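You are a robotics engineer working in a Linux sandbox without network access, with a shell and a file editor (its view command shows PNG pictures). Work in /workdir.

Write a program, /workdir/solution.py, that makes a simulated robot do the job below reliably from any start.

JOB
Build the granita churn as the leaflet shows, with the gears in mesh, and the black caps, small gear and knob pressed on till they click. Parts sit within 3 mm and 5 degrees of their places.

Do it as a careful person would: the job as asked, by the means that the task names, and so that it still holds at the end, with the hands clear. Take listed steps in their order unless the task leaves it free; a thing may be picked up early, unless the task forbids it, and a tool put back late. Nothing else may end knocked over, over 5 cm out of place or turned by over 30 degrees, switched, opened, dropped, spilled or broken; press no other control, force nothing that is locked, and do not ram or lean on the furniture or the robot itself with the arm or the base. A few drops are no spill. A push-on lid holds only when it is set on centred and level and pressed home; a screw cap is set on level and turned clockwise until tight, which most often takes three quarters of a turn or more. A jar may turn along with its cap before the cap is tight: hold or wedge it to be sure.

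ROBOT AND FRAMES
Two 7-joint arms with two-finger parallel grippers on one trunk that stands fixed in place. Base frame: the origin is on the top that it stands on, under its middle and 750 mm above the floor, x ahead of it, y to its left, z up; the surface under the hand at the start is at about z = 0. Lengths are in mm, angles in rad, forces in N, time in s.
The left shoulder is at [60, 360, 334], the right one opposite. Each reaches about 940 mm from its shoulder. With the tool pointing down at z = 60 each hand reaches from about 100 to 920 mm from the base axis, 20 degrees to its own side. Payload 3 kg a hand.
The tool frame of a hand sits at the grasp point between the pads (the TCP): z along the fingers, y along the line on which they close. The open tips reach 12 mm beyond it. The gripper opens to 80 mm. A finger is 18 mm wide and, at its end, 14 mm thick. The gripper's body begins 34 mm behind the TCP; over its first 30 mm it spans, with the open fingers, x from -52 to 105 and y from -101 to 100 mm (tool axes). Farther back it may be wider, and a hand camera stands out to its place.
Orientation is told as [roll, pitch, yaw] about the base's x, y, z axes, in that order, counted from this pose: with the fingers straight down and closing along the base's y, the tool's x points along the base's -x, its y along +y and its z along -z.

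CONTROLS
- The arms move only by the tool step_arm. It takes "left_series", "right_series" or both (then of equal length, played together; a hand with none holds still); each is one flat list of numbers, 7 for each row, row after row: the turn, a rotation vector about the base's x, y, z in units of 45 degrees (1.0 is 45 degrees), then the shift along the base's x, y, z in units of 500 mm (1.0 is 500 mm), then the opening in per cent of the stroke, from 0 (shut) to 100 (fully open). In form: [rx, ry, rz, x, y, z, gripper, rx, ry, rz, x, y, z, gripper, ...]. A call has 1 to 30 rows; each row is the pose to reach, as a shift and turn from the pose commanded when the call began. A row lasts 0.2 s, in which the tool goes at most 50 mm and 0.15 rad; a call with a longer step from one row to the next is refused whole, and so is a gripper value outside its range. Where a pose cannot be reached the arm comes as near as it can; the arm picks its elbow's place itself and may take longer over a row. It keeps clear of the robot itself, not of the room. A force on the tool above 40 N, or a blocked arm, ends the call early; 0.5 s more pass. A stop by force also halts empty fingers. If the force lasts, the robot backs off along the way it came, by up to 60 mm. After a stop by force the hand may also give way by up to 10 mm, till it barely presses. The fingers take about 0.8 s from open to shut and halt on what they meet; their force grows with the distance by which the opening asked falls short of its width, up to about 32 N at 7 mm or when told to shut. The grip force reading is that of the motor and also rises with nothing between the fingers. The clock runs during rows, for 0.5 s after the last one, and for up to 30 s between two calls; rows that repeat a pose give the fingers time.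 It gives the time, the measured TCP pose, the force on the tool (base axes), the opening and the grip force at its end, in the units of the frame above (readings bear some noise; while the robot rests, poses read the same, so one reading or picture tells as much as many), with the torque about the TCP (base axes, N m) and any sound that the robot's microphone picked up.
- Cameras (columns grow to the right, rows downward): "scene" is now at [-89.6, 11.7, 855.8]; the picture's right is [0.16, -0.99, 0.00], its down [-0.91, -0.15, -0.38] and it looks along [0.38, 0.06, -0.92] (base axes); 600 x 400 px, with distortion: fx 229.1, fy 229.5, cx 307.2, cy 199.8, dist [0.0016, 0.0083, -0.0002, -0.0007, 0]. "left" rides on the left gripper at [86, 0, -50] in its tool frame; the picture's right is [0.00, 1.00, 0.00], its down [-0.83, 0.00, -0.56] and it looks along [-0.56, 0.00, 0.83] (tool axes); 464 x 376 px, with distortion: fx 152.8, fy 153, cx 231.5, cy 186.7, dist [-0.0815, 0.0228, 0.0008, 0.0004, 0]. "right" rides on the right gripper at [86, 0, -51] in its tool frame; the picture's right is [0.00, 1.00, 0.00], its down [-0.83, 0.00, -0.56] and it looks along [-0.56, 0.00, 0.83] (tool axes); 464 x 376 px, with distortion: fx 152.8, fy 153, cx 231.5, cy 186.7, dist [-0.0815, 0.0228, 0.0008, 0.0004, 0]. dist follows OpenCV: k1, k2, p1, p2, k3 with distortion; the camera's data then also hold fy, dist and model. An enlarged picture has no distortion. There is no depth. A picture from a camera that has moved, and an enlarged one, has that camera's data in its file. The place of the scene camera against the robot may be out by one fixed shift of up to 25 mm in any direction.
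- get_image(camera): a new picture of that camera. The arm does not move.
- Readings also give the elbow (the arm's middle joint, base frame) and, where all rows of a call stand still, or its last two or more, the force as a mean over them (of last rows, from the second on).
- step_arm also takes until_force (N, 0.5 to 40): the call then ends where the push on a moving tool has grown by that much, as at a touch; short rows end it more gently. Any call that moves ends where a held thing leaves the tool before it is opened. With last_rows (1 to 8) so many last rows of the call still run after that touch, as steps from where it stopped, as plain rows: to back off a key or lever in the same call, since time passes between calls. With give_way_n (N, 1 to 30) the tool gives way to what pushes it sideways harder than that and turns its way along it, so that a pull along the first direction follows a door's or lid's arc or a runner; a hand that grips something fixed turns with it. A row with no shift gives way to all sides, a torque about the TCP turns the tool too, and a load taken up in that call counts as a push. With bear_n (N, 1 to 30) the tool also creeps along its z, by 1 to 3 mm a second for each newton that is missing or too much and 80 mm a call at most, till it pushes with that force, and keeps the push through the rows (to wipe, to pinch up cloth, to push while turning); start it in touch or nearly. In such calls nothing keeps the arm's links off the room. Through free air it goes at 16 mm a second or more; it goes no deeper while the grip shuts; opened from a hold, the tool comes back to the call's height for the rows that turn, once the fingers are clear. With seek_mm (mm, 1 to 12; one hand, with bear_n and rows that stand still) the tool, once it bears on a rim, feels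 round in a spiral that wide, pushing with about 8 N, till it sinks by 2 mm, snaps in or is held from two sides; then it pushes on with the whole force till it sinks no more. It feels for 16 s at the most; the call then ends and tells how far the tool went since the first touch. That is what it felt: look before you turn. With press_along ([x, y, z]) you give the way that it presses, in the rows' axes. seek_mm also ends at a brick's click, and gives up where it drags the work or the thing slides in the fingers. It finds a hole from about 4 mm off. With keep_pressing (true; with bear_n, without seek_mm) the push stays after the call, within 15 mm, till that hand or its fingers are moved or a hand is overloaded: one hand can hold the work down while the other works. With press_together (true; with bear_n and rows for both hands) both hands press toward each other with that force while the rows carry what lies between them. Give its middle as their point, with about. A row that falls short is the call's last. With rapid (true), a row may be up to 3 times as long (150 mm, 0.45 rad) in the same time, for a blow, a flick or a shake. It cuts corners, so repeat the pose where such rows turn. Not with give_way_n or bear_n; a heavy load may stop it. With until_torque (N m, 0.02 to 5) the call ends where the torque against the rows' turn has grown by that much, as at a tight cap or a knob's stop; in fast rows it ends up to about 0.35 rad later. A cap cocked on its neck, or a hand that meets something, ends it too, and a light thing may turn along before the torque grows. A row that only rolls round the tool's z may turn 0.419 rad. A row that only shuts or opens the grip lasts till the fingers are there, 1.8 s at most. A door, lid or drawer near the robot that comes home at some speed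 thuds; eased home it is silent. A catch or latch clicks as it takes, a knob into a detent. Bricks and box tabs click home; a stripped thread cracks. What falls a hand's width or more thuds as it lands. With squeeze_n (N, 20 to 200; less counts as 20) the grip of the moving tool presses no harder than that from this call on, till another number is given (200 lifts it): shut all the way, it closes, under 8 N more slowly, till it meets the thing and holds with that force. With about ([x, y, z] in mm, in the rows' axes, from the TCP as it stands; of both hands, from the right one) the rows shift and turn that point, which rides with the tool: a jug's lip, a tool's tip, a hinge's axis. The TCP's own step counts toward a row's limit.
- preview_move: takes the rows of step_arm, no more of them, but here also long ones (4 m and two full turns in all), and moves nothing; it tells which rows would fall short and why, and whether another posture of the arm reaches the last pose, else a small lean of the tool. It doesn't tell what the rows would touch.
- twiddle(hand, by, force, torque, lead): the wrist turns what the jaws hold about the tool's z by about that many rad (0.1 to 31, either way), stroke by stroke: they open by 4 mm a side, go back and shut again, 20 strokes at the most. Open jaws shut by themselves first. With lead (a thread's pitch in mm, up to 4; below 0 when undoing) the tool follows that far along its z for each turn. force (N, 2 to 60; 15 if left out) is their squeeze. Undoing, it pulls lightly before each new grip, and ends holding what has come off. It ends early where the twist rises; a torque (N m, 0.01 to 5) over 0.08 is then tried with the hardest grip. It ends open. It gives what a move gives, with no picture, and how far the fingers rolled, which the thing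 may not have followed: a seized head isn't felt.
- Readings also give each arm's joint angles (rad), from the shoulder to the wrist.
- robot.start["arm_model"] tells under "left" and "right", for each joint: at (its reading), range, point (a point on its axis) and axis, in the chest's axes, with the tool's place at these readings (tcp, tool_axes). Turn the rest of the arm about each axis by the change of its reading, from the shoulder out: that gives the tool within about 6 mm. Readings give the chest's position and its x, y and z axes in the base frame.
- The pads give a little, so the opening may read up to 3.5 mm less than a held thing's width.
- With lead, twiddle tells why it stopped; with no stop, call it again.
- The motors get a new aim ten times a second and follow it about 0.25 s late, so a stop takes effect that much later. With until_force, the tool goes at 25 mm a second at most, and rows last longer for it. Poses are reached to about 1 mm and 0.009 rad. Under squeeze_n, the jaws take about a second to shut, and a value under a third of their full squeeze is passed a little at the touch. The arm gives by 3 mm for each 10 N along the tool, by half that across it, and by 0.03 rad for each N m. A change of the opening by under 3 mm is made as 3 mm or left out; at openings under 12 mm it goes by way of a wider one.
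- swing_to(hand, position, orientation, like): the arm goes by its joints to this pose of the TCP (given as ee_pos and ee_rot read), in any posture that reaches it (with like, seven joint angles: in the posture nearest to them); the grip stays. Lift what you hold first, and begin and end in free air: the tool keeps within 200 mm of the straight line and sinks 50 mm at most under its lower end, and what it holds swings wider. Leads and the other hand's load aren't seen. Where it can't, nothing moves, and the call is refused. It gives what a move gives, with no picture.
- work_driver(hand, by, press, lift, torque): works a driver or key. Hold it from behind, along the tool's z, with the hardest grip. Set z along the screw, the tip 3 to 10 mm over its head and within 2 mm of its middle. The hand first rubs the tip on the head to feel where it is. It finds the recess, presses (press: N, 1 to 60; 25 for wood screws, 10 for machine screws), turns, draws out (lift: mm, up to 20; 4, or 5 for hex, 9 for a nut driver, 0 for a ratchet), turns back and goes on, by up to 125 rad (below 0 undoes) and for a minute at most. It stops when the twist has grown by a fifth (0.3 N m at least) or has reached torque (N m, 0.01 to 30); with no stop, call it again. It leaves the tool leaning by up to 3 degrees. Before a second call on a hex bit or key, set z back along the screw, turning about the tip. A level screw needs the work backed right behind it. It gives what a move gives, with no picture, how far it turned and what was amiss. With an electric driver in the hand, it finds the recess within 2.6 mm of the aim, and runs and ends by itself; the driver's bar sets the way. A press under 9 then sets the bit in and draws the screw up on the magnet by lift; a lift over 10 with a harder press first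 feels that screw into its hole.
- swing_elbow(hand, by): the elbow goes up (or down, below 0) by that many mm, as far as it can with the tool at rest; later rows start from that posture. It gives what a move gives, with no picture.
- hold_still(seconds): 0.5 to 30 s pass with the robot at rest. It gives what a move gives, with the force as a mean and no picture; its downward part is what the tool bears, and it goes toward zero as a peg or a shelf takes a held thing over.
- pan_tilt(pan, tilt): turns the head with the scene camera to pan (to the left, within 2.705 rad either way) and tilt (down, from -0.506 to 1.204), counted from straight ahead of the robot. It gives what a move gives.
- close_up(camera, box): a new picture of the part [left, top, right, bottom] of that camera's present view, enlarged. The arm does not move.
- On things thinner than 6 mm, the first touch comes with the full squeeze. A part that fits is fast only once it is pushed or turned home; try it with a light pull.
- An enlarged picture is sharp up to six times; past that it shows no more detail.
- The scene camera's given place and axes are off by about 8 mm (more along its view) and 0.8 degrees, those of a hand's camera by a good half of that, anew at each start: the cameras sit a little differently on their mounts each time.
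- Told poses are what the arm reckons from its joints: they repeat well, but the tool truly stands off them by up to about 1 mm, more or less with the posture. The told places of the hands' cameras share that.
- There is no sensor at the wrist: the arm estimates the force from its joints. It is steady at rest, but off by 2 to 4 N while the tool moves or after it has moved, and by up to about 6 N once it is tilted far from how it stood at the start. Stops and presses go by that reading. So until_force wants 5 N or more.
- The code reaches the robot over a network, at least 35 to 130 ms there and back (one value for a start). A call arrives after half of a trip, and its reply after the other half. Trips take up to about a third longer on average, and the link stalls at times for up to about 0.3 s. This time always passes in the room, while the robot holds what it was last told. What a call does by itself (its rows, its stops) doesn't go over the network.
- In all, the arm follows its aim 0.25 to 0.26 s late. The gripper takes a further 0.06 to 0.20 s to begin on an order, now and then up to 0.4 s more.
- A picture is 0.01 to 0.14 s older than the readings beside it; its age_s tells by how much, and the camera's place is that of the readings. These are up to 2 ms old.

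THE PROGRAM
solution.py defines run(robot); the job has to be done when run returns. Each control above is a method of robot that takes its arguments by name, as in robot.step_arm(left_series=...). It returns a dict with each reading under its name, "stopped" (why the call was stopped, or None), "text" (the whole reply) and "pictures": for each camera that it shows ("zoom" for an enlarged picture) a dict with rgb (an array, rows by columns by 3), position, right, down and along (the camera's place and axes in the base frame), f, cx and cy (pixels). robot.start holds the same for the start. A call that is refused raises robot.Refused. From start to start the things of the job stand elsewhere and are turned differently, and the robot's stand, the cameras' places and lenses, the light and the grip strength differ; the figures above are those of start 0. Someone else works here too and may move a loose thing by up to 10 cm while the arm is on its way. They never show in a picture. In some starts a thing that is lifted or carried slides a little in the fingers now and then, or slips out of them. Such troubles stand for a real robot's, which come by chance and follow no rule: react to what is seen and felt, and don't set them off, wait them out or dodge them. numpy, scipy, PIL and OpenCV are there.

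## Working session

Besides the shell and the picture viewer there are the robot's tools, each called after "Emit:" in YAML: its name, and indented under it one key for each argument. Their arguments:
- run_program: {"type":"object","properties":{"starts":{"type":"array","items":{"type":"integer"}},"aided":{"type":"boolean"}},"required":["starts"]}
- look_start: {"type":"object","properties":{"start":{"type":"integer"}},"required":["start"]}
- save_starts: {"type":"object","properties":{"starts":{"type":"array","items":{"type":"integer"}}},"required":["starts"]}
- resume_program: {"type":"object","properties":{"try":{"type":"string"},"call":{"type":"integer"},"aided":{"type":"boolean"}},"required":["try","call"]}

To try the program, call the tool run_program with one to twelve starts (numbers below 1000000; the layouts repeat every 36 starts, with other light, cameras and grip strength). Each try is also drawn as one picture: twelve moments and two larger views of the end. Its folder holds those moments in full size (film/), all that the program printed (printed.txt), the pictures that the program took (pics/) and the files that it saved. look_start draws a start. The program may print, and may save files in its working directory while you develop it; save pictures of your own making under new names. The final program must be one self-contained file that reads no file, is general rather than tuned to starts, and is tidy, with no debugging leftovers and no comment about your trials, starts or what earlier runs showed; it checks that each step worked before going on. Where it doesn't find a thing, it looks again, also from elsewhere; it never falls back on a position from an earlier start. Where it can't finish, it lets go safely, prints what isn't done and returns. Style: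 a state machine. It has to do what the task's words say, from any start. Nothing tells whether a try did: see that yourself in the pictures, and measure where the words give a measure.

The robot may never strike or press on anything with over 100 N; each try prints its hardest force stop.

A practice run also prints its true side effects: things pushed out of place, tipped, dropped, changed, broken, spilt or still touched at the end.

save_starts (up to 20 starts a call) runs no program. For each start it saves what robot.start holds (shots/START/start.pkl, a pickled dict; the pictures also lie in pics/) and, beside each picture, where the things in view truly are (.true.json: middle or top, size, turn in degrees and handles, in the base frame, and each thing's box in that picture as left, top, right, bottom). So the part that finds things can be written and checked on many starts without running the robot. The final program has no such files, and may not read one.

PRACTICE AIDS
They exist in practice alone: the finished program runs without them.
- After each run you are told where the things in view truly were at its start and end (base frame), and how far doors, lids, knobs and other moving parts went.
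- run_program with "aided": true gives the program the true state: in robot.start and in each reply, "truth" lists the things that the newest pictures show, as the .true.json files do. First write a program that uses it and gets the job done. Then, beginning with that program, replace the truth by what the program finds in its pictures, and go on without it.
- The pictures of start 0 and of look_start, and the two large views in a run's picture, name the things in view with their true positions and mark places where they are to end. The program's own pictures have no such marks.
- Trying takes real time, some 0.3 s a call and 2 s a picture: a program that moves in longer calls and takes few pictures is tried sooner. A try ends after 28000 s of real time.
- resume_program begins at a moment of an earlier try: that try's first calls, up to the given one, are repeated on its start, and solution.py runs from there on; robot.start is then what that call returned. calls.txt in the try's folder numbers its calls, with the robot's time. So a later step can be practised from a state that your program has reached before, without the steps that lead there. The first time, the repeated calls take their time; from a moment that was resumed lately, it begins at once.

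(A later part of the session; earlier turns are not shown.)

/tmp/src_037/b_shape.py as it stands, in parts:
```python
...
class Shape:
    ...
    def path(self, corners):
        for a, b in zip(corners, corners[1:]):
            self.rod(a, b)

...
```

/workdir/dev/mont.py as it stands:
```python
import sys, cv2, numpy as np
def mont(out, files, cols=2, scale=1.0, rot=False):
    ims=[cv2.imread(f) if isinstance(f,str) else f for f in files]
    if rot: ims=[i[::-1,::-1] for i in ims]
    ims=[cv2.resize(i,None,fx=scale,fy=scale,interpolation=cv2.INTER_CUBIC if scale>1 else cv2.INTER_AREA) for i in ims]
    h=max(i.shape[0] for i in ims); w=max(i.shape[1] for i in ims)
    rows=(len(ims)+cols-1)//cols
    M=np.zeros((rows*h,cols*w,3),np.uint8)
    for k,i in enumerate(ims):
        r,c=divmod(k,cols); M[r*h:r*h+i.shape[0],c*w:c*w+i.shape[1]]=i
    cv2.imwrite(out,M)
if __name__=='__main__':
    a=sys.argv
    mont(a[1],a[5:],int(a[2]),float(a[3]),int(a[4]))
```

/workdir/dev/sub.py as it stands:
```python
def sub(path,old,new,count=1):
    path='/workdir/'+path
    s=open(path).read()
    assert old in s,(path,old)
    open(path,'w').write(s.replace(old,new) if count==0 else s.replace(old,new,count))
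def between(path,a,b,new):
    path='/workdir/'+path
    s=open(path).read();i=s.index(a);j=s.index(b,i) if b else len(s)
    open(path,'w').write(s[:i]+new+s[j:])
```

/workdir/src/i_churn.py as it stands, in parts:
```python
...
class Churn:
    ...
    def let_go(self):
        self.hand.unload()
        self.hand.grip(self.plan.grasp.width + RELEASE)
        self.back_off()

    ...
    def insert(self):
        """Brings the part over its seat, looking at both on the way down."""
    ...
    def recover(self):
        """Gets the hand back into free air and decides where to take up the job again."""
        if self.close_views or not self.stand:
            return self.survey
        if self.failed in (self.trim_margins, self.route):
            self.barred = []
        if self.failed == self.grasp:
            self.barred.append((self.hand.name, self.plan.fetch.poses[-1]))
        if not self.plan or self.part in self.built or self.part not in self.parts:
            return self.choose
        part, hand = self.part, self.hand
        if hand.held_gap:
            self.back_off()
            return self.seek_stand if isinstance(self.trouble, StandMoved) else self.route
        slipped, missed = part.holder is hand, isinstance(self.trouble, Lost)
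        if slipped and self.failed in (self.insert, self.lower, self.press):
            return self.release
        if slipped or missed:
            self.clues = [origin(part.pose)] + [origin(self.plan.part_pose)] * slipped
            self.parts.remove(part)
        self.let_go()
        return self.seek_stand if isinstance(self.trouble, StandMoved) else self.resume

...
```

```bash
cd /workdir; python3 - <<'E'
import sys; sys.path.insert(0,'dev')
from sub import *
f='src/i_churn.py'
sub(f,"""        if not self.plan or self.part in self.built or self.part not in self.parts:
            return self.choose
        part, hand = self.part, self.hand
""","""        if self.failed in (self.grasp, self.tug):
            self.barred.append((self.hand.name, self.plan.fetch.poses[-1]))
        if not self.plan or self.part not in self.parts:
            return self.choose
        part, hand = self.part, self.hand
        if part in self.built:
            if self.retreat:
                self.let_go()
            return self.seek_stand if self.failed == self.tug else self.choose
""")
sub(f,"""        if self.failed == self.grasp:
            self.barred.append((self.hand.name, self.plan.fetch.poses[-1]))
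""","")
E
python3 -c "import solution"
```

```text
(no output)
```

Emit:
run_program:
  starts: [78,82,91,93,103,105,106]
  aided: true

```text
start 78: the program ran to its end; ended at 1162 s after 782 calls; force stops 0; side effects: none; picture: runs/040_start78/film.png
truly, at the start (base frame, mm): churn stand middle [369.0, -380.0, 82.0], turned -90.0 degrees; chiller pack middle [106.0, -135.0, 47.0], turned 127.0 degrees; chiller pack middle [455.0, -60.0, 47.0], turned 160.0 degrees; chiller pack middle [350.0, -25.0, 47.0], turned -11.0 degrees; chiller pack middle [147.0, -223.0, 47.0], turned 119.0 degrees; freezing can middle [433.0, -175.0, 53.0], turned -66.0 degrees; can lid middle [253.0, -181.0, 14.0], turned 106.0 degrees; gear bridge middle [245.0, -380.0, 13.0], turned -90.0 degrees; large gear middle [487.0, -384.0, 13.0], turned -100.0 degrees; locking cap middle [155.0, -432.0, 9.0], turned -52.0 degrees; locking cap middle [331.0, -568.0, 9.0], turned -99.0 degrees; small gear middle [459.0, -568.0, 11.0], turned 6.0 degrees; crank knob middle [158.0, -298.0, 9.0], turned -62.0 degrees; leaflet middle [632.0, -380.0, 133.0], turned -90.0 degrees; press spindle middle [425.0, 35.0, 31.0], turned -90.0 degrees; handwheel middle [515.0, 60.0, 9.0], turned -90.0 degrees
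truly, at the end (base frame, mm): churn stand middle [328.0, -439.0, 82.0], turned -97.0 degrees; chiller pack middle [384.0, -445.0, 59.0], turned 83.0 degrees; chiller pack middle [322.0, -494.0, 59.0], turned 173.0 degrees; chiller pack middle [273.0, -432.0, 59.0], turned 83.0 degrees; chiller pack middle [336.0, -383.0, 59.0], turned -7.0 degrees; freezing can middle [329.0, -438.0, 65.0], turned -153.0 degrees; can lid middle [329.0, -438.0, 124.0], turned 52.0 degrees; gear bridge middle [329.0, -439.0, 153.0], turned -97.0 degrees; large gear middle [325.0, -476.0, 164.0], turned -85.0 degrees; locking cap middle [339.0, -355.0, 159.0], turned -178.0 degrees; locking cap middle [319.0, -524.0, 159.0], turned -76.0 degrees; small gear middle [329.0, -438.0, 162.0], turned 63.0 degrees; crank knob middle [309.0, -477.0, 180.0], turned 46.0 degrees
The churn is built.
real 888 cpu 252 MB 793

start 82: the program ran to its end; ended at 922 s after 716 calls; force stops 0; side effects: none; picture: runs/040_start82/film.png
truly, at the start (base frame, mm): churn stand middle [354.0, -471.0, 82.0], turned -177.0 degrees; chiller pack middle [207.0, -430.0, 47.0], turned -88.0 degrees; chiller pack middle [379.0, -203.0, 47.0], turned 103.0 degrees; chiller pack middle [470.0, -202.0, 47.0], turned -91.0 degrees; chiller pack middle [250.0, -189.0, 47.0], turned -172.0 degrees; freezing can middle [414.0, -322.0, 53.0], turned -106.0 degrees; churn paddle middle [172.0, -651.0, 75.0], turned -26.0 degrees; can lid middle [283.0, -272.0, 14.0], turned -81.0 degrees; gear bridge middle [340.0, -660.0, 13.0], turned 52.0 degrees; large gear middle [159.0, -785.0, 13.0], turned -146.0 degrees; locking cap middle [292.0, -801.0, 9.0], turned 101.0 degrees; locking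 cap middle [353.0, -784.0, 9.0], turned -14.0 degrees; small gear middle [187.0, -292.0, 11.0], turned -110.0 degrees; press spindle middle [425.0, -65.0, 31.0], turned -90.0 degrees; handwheel middle [515.0, -40.0, 9.0], turned -90.0 degrees; leaflet middle [597.0, -516.0, 133.0], turned -95.0 degrees
truly, at the end (base frame, mm): churn stand middle [398.0, -432.0, 82.0], turned -170.0 degrees; chiller pack middle [454.0, -423.0, 59.0], turned 100.0 degrees; chiller pack middle [342.0, -443.0, 59.0], turned 100.0 degrees; chiller pack middle [387.0, -377.0, 59.0], turned -170.0 degrees; chiller pack middle [409.0, -489.0, 59.0], turned 10.0 degrees; freezing can middle [399.0, -433.0, 65.0], turned -81.0 degrees; can lid middle [399.0, -434.0, 124.0], turned 171.0 degrees; gear bridge middle [399.0, -433.0, 153.0], turned -170.0 degrees; large gear middle [363.0, -440.0, 164.0], turned -178.0 degrees; locking cap middle [482.0, -418.0, 159.0], turned 127.0 degrees; locking cap middle [314.0, -447.0, 159.0], turned -19.0 degrees; small gear middle [399.0, -433.0, 162.0], turned -66.0 degrees; crank knob middle [363.0, -424.0, 180.0], turned -63.0 degrees
lower: the right hand has lost its load
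carry: the right hand has lost its load
The churn is built.
real 684 cpu 125 MB 833

start 91: the program ran to its end; ended at 935 s after 720 calls; force stops 0; side effects: none; picture: runs/040_start91/film.png
truly, at the start (base frame, mm): churn stand middle [395.0, 12.0, 82.0], turned -90.0 degrees; chiller pack middle [433.0, 203.0, 47.0], turned -2.0 degrees; chiller pack middle [207.0, 303.0, 47.0], turned 100.0 degrees; chiller pack middle [140.0, 170.0, 47.0], turned -72.0 degrees; chiller pack middle [499.0, 294.0, 47.0], turned -179.0 degrees; freezing can middle [315.0, 246.0, 53.0], turned 90.0 degrees; churn paddle middle [414.0, -140.0, 75.0], turned 86.0 degrees; can lid middle [128.0, 53.0, 14.0], turned 103.0 degrees; gear bridge middle [272.0, 37.0, 13.0], turned 92.0 degrees; large gear middle [497.0, -249.0, 13.0], turned -111.0 degrees; locking cap middle [305.0, -293.0, 9.0], turned 105.0 degrees; locking cap middle [235.0, -147.0, 9.0], turned -162.0 degrees; small gear middle [505.0, -24.0, 11.0], turned -100.0 degrees; crank knob middle [149.0, -128.0, 9.0], turned -53.0 degrees; leaflet middle [632.0, 20.0, 133.0], turned -90.0 degrees
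truly, at the end (base frame, mm): churn stand middle [348.0, 104.0, 82.0], turned -104.0 degrees; chiller pack middle [336.0, 48.0, 59.0], turned -14.0 degrees; chiller pack middle [363.0, 156.0, 59.0], turned 166.0 degrees; chiller pack middle [404.0, 91.0, 59.0], turned -105.0 degrees; chiller pack middle [295.0, 116.0, 59.0], turned 77.0 degrees; freezing can middle [349.0, 102.0, 65.0], turned 47.0 degrees; churn paddle middle [348.0, 102.0, 91.0], turned -103.0 degrees; can lid middle [349.0, 102.0, 124.0], turned 59.0 degrees; gear bridge middle [349.0, 103.0, 153.0], turned -104.0 degrees; large gear middle [339.0, 67.0, 164.0], turned -109.0 degrees; locking cap middle [370.0, 186.0, 159.0], turned 61.0 degrees; locking cap middle [328.0, 21.0, 159.0], turned 5.0 degrees; small gear middle [348.0, 102.0, 162.0], turned 150.0 degrees; crank knob middle [325.0, 72.0, 180.0], turned -56.0 degrees
The churn is built.
real 709 cpu 146 MB 969

start 93: the program ran to its end; ended at 814 s after 653 calls; force stops 0; side effects: none; picture: runs/040_start93/film.png
truly, at the start (base frame, mm): churn stand middle [364.0, -127.0, 82.0], turned -92.0 degrees; chiller pack middle [229.0, 216.0, 47.0], turned 106.0 degrees; chiller pack middle [399.0, 143.0, 47.0], turned 91.0 degrees; chiller pack middle [465.0, 147.0, 47.0], turned -127.0 degrees; chiller pack middle [327.0, 211.0, 47.0], turned 177.0 degrees; freezing can middle [415.0, 40.0, 53.0], turned -90.0 degrees; churn paddle middle [201.0, -116.0, 75.0], turned -177.0 degrees; can lid middle [258.0, 97.0, 14.0], turned -54.0 degrees; gear bridge middle [145.0, 83.0, 13.0], turned -79.0 degrees; large gear middle [445.0, -319.0, 13.0], turned 92.0 degrees; locking cap middle [292.0, -432.0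, 9.0], turned -70.0 degrees; locking cap middle [342.0, -438.0, 9.0], turned 23.0 degrees; small gear middle [487.0, -176.0, 11.0], turned 53.0 degrees; crank knob middle [266.0, -276.0, 9.0], turned -26.0 degrees; leaflet middle [632.0, -130.0, 133.0], turned -90.0 degrees; press spindle middle [425.0, 285.0, 31.0], turned -90.0 degrees
truly, at the end (base frame, mm): churn stand middle [329.0, -127.0, 82.0], turned -94.0 degrees; chiller pack middle [335.0, -72.0, 59.0], turned -4.0 degrees; chiller pack middle [387.0, -132.0, 59.0], turned 86.0 degrees; chiller pack middle [275.0, -123.0, 59.0], turned -95.0 degrees; chiller pack middle [327.0, -183.0, 59.0], turned 176.0 degrees; freezing can middle [330.0, -128.0, 65.0], turned 26.0 degrees; churn paddle middle [329.0, -127.0, 91.0], turned 84.0 degrees; can lid middle [330.0, -127.0, 124.0], turned -29.0 degrees; gear bridge middle [330.0, -128.0, 153.0], turned -94.0 degrees; large gear middle [327.0, -165.0, 164.0], turned -92.0 degrees; locking cap middle [336.0, -42.0, 159.0], turned -15.0 degrees; locking cap middle [324.0, -212.0, 159.0], turned 122.0 degrees; small gear middle [329.0, -127.0, 162.0], turned 154.0 degrees; crank knob middle [312.0, -165.0, 180.0], turned 37.0 degrees
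grasp: the left hand was stopped on its way
The churn is built.
real 599 cpu 104 MB 862

start 103: the program ran to its end; ended at 640 s after 493 calls; force stops 0; side effects: none; picture: runs/040_start103/film.png
truly, at the start (base frame, mm): churn stand middle [388.0, -403.0, 82.0], turned -88.0 degrees; chiller pack middle [453.0, -39.0, 47.0], turned 83.0 degrees; chiller pack middle [209.0, -56.0, 47.0], turned 20.0 degrees; chiller pack middle [454.0, -122.0, 47.0], turned 24.0 degrees; chiller pack middle [360.0, -32.0, 47.0], turned -167.0 degrees; freezing can middle [418.0, -231.0, 53.0], turned 73.0 degrees; churn paddle middle [271.0, -764.0, 75.0], turned -15.0 degrees; can lid middle [176.0, -184.0, 14.0], turned -90.0 degrees; gear bridge middle [232.0, -387.0, 13.0], turned -78.0 degrees; large gear middle [350.0, -597.0, 13.0], turned 68.0 degrees; locking cap middle [153.0, -421.0, 9.0], turned -150.0 degrees; locking cap middle [460.0, -675.0, 9.0], turned 73.0 degrees; small gear middle [172.0, -640.0, 11.0], turned 104.0 degrees; crank knob middle [392.0, -678.0, 9.0], turned 110.0 degrees; press spindle middle [425.0, 35.0, 31.0], turned -90.0 degrees; handwheel middle [515.0, 60.0, 9.0], turned -90.0 degrees
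truly, at the end (base frame, mm): churn stand middle [388.0, -403.0, 82.0], turned -88.0 degrees; chiller pack middle [387.0, -347.0, 59.0], turned -178.0 degrees; chiller pack middle [391.0, -459.0, 59.0], turned 2.0 degrees; chiller pack middle [332.0, -405.0, 59.0], turned -88.0 degrees; chiller pack middle [445.0, -401.0, 59.0], turned -88.0 degrees; freezing can middle [390.0, -403.0, 65.0], turned -15.0 degrees; churn paddle middle [271.0, -764.0, 75.0], turned -15.0 degrees; can lid middle [176.0, -184.0, 14.0], turned -90.0 degrees; gear bridge middle [232.0, -387.0, 13.0], turned -78.0 degrees; large gear middle [350.0, -597.0, 13.0], turned 68.0 degrees; locking cap middle [153.0, -421.0, 9.0], turned -150.0 degrees; locking cap middle [460.0, -675.0, 9.0], turned 73.0 degrees; small gear middle [172.0, -640.0, 11.0], turned 104.0 degrees; crank knob middle [392.0, -678.0, 9.0], turned 110.0 degrees
check: the can is not on its seat
seek: the can is not to be seen
approach: the can is not where it was
approach: the can is not where it was
approach: the can is not where it was
approach: the can is not where it was
approach: the can is not where it was
approach: the can is not where it was
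approach: the can is not where it was
approach: the can is not where it was
approach: the can is not where it was
approach: the can is not where it was
approach: the can is not where it was
approach: the can is not where it was
seek: the can is not to be seen
Not done: can, paddle, lid, bridge, cap, cap, small gear, large gear, knob
real 437 cpu 72 MB 895

start 105: the program ran to its end; ended at 807 s after 700 calls; force stops 0; side effects: none; picture: runs/040_start105/film.png
truly, at the start (base frame, mm): churn stand middle [357.0, 62.0, 82.0], turned -97.0 degrees; chiller pack middle [169.0, -2.0, 47.0], turned 161.0 degrees; chiller pack middle [192.0, 432.0, 47.0], turned 78.0 degrees; chiller pack middle [444.0, 255.0, 47.0], turned 60.0 degrees; chiller pack middle [400.0, 380.0, 47.0], turned 177.0 degrees; freezing can middle [347.0, 227.0, 53.0], turned -179.0 degrees; churn paddle middle [426.0, -299.0, 75.0], turned -154.0 degrees; can lid middle [182.0, 248.0, 14.0], turned -87.0 degrees; gear bridge middle [96.0, -121.0, 13.0], turned 29.0 degrees; large gear middle [323.0, -320.0, 13.0], turned -156.0 degrees; locking cap middle [230.0, -66.0, 9.0], turned 128.0 degrees; locking cap middle [456.0, -141.0, 9.0], turned 42.0 degrees; small gear middle [111.0, 166.0, 11.0], turned -15.0 degrees; crank knob middle [408.0, -80.0, 9.0], turned 172.0 degrees; leaflet middle [582.0, 70.0, 133.0], turned -90.0 degrees
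truly, at the end (base frame, mm): churn stand middle [357.0, 62.0, 82.0], turned -97.0 degrees; chiller pack middle [301.0, 69.0, 59.0], turned -96.0 degrees; chiller pack middle [364.0, 118.0, 59.0], turned -7.0 degrees; chiller pack middle [413.0, 56.0, 59.0], turned 82.0 degrees; chiller pack middle [351.0, 7.0, 59.0], turned -6.0 degrees; freezing can middle [357.0, 62.0, 65.0], turned -172.0 degrees; churn paddle middle [356.0, 61.0, 91.0], turned -97.0 degrees; can lid middle [357.0, 62.0, 124.0], turned 12.0 degrees; gear bridge middle [357.0, 62.0, 153.0], turned -97.0 degrees; large gear middle [352.0, 25.0, 164.0], turned -102.0 degrees; locking cap middle [347.0, -22.0, 159.0], turned -90.0 degrees; locking cap middle [367.0, 146.0, 159.0], turned -85.0 degrees; small gear middle [356.0, 61.0, 162.0], turned 65.0 degrees; crank knob middle [337.0, 28.0, 180.0], turned -50.0 degrees
trim_margins: there is no clear way to take the chiller pack
grasp: the can is not where it was
The churn is built.
real 567 cpu 77 MB 870

start 106: the program ran to its end; ended at 802 s after 660 calls; force stops 0; side effects: none; picture: runs/040_start106/film.png
truly, at the start (base frame, mm): churn stand middle [331.0, -19.0, 82.0], turned 131.0 degrees; chiller pack middle [326.0, 346.0, 47.0], turned -82.0 degrees; chiller pack middle [144.0, 253.0, 47.0], turned -114.0 degrees; chiller pack middle [485.0, 293.0, 47.0], turned 30.0 degrees; chiller pack middle [514.0, 399.0, 47.0], turned 169.0 degrees; freezing can middle [379.0, 239.0, 53.0], turned -84.0 degrees; churn paddle middle [416.0, -227.0, 75.0], turned 158.0 degrees; can lid middle [233.0, 217.0, 14.0], turned -101.0 degrees; gear bridge middle [101.0, 88.0, 13.0], turned 95.0 degrees; large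 gear middle [415.0, -369.0, 13.0], turned -138.0 degrees; locking cap middle [191.0, -179.0, 9.0], turned 101.0 degrees; locking cap middle [320.0, -223.0, 9.0], turned 3.0 degrees; small gear middle [171.0, -281.0, 11.0], turned -147.0 degrees; crank knob middle [481.0, -49.0, 9.0], turned -87.0 degrees; leaflet middle [611.0, 38.0, 133.0], turned -92.0 degrees; granita pot middle [280.0, -565.0, 28.0], turned -90.0 degrees
truly, at the end (base frame, mm): churn stand middle [275.0, 12.0, 82.0], turned 137.0 degrees; chiller pack middle [237.0, -30.0, 59.0], turned 137.0 degrees; chiller pack middle [317.0, -26.0, 59.0], turned 47.0 degrees; chiller pack middle [236.0, 50.0, 59.0], turned 47.0 degrees; chiller pack middle [312.0, 53.0, 59.0], turned -43.0 degrees; freezing can middle [276.0, 11.0, 65.0], turned 148.0 degrees; churn paddle middle [276.0, 11.0, 91.0], turned -131.0 degrees; can lid middle [276.0, 11.0, 124.0], turned -82.0 degrees; gear bridge middle [275.0, 11.0, 153.0], turned 137.0 degrees; large gear middle [248.0, 36.0, 164.0], turned 135.0 degrees; locking cap middle [337.0, -46.0, 159.0], turned 87.0 degrees; locking cap middle [213.0, 70.0, 159.0], turned -99.0 degrees; small gear middle [276.0, 11.0, 162.0], turned 89.0 degrees; crank knob middle [258.0, 47.0, 180.0], turned 56.0 degrees
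The churn is built.
real 603 cpu 99 MB 707
```

```bash
cd /workdir; n=$(grep -n -m1 "TROUBLE" runs/040_start103/log.txt | cut -d: -f1); sed -n "$((n-14)),$((n+40))p" runs/040_start103/log.txt | grep -v "swing\|step_" | sed 's/   */ /g' | cut -c1-200; grep -h "local" runs/03[79]_*/log.txt runs/040*/log.txt | sed 's/.*local //; s/\[.*merit / /; s/ mine.*//' | awk '{m=$NF; $NF=""; a[$0]=a[$0]" "m} END{for(k in a){n=split(a[k],v," "); asort(v); printf "%s n=%d: %s %s %s %s med %s\n",k,n,v[1],v[2],v[3],v[4],v[int(n/2)]}}'
```

```text
 300.6 STATE release 4 can calls 244
 305.3 STATE check 4 can calls 247
 308.0 NEW freezing can [390.0, -403.0, 65.0] -15.0 0 was [[418, -231, 53]]
 310.5 edges 630
 310.5 fit sight_stand [ 0.02 0.27 -0.11 0. 0. -0.08] 0.88
 310.5 fit sight_built [0.65 0.64 0.78 0. 0. 0. ] 0.84
 310.5 fit sight_built [-0.34 -0.35 1.76 0. 0. 0. ] 0.84
 310.5 TROUBLE the can is not on its seat
 310.5 STATE recover 4 can calls 254
 312.2 STATE resume 4 can calls 255
 312.2 STATE seek 4 can calls 255
 321.0 cand can [(0.49, 0, [390, -404, 0]), (0.22, 0, [569, -521, 0]), (0.2, 0, [560, -378, 0])]
 352.8 cand can [(0.5, 0, [390, -406, 0]), (0.43, 0, [387, 501, 0]), (0.16, 0, [52, 301, 0])]
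 352.8 TROUBLE the can is not to be seen
 352.8 STATE recover 4 can calls 291
 352.8 STATE choose 4 can calls 291
 352.8 STATE seek 4 can calls 291
 363.6 cand can [(0.48, 0, [390, -404, 0]), (0.21, 0, [595, -367, 0]), (0.14, 0, [523, -313, 0])]
lid  n=19: 0.64 0.73 0.73 0.74 med 0.77
can  n=19: 0.38 0.4 0.42 0.44 med 0.45
cap  n=39: 0.37 0.62 0.63 0.64 med 0.78
chiller pack  n=83: 0.44 0.51 0.53 0.54 med 0.65
large gear  n=16: 0.63 0.64 0.65 0.65 med 0.67
paddle  n=19: 0.44 0.45 0.47 0.47 med 0.5
bridge  n=19: 0.66 0.69 0.74 0.83 med 0.86
knob  n=18: 0.58 0.6 0.62 0.63 med 0.67
small gear  n=18: 0.63 0.63 0.65 0.67 med 0.72
```

```bash
cd /workdir; ls runs/040_start103/dbg | grep 0310.5; python3 dev/mont.py /tmp/a.png 3 0.9 0 $(ls runs/040_start103/dbg/0310.5* | head -4) $(ls runs/040_start103/dbg/*approach.jpg | tail -2)
```

```text
0310.5_113_check.jpg
0310.5_114_check.jpg
0310.5_115_check.jpg
0310.5_116_check.jpg
0310.5_117_check.jpg
0310.5_118_check.jpg
```

View /tmp/a.png

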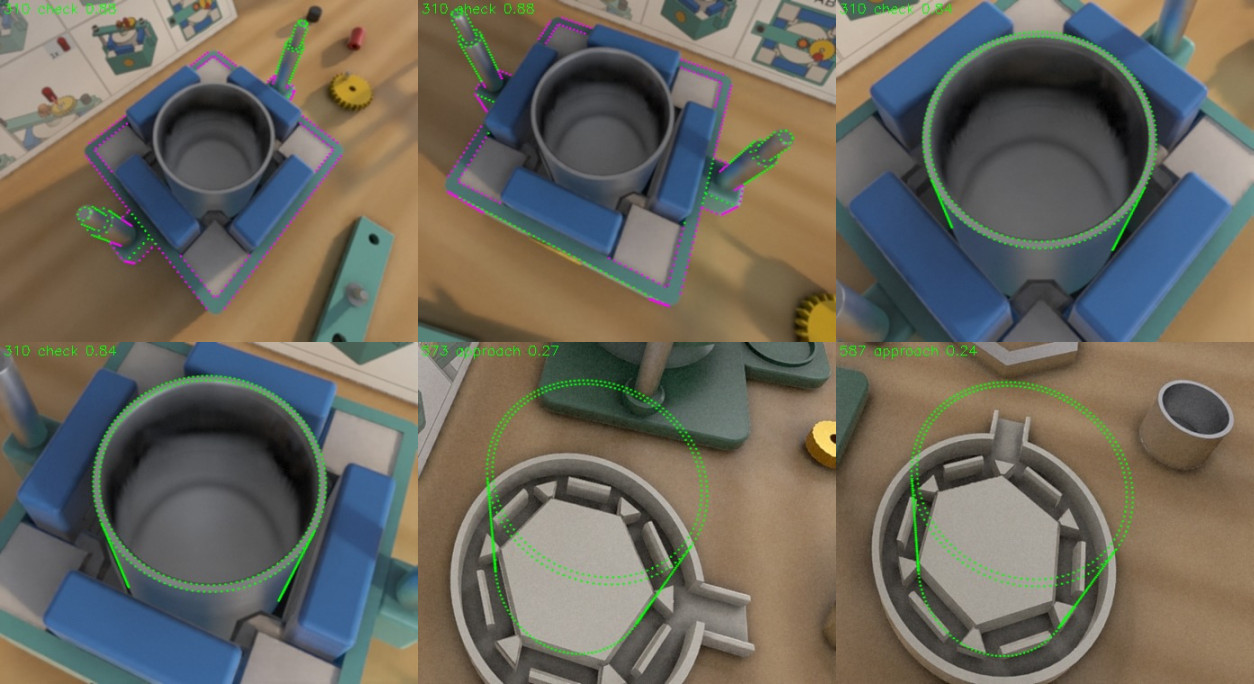

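```bash
cd /workdir && wc -l src/*.py && ls dev runs | head -100
```

```text
   101 src/a_geom.py
   149 src/b_shape.py
   178 src/c_parts.py
   266 src/d_fit.py
   212 src/e_arm.py
   179 src/f_hand.py
   226 src/g_kit.py
   161 src/h_survey.py
   750 src/i_churn.py
  2222 total
dev:
__pycache__
data.py
debug.py
e1.py
e2.py
ex.py
hard
k0.py
lay.py
lg.sh
lib.py
m2.py
m3.py
m_parts.py
m_stand.py
mode.txt
mont.py
mounts0.pkl
off.py
plan.py
resume.txt
show.py
stub.py
stuck.py
sub.py
surv.py
t_fk.py
watch.sh
why.py
why2.py
x0.py
zoom.py

runs:
003_start0
004_start0
005_start0
006_start0
007_start0
007_start10
007_start2
007_start6
008_start0
009_start0
010_start0
011_start0
012_start0
013_start0
014_start0
015_start0
016_start0
017_start0
018_start0
019_start0
020_start0
021_start6
022_start0
023_start0
024_start0
025_start1
025_start2
026_start2
027_start2
028_start2
029_start2
030_start2
031_start2
032_start2
033_start2
034_start39
034_start41
034_start42
034_start44
034_start45
034_start46
034_start47
034_start51
034_start56
034_start58
034_start65
034_start67
035_start41
035_start42
035_start51
035_start65
035_start67
035_start69
035_start70
036_start40
036_start43
036_start48
036_start49
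036_start50
036_start52
036_start75
037_start75
037_start77
037_start78
037_start80
```

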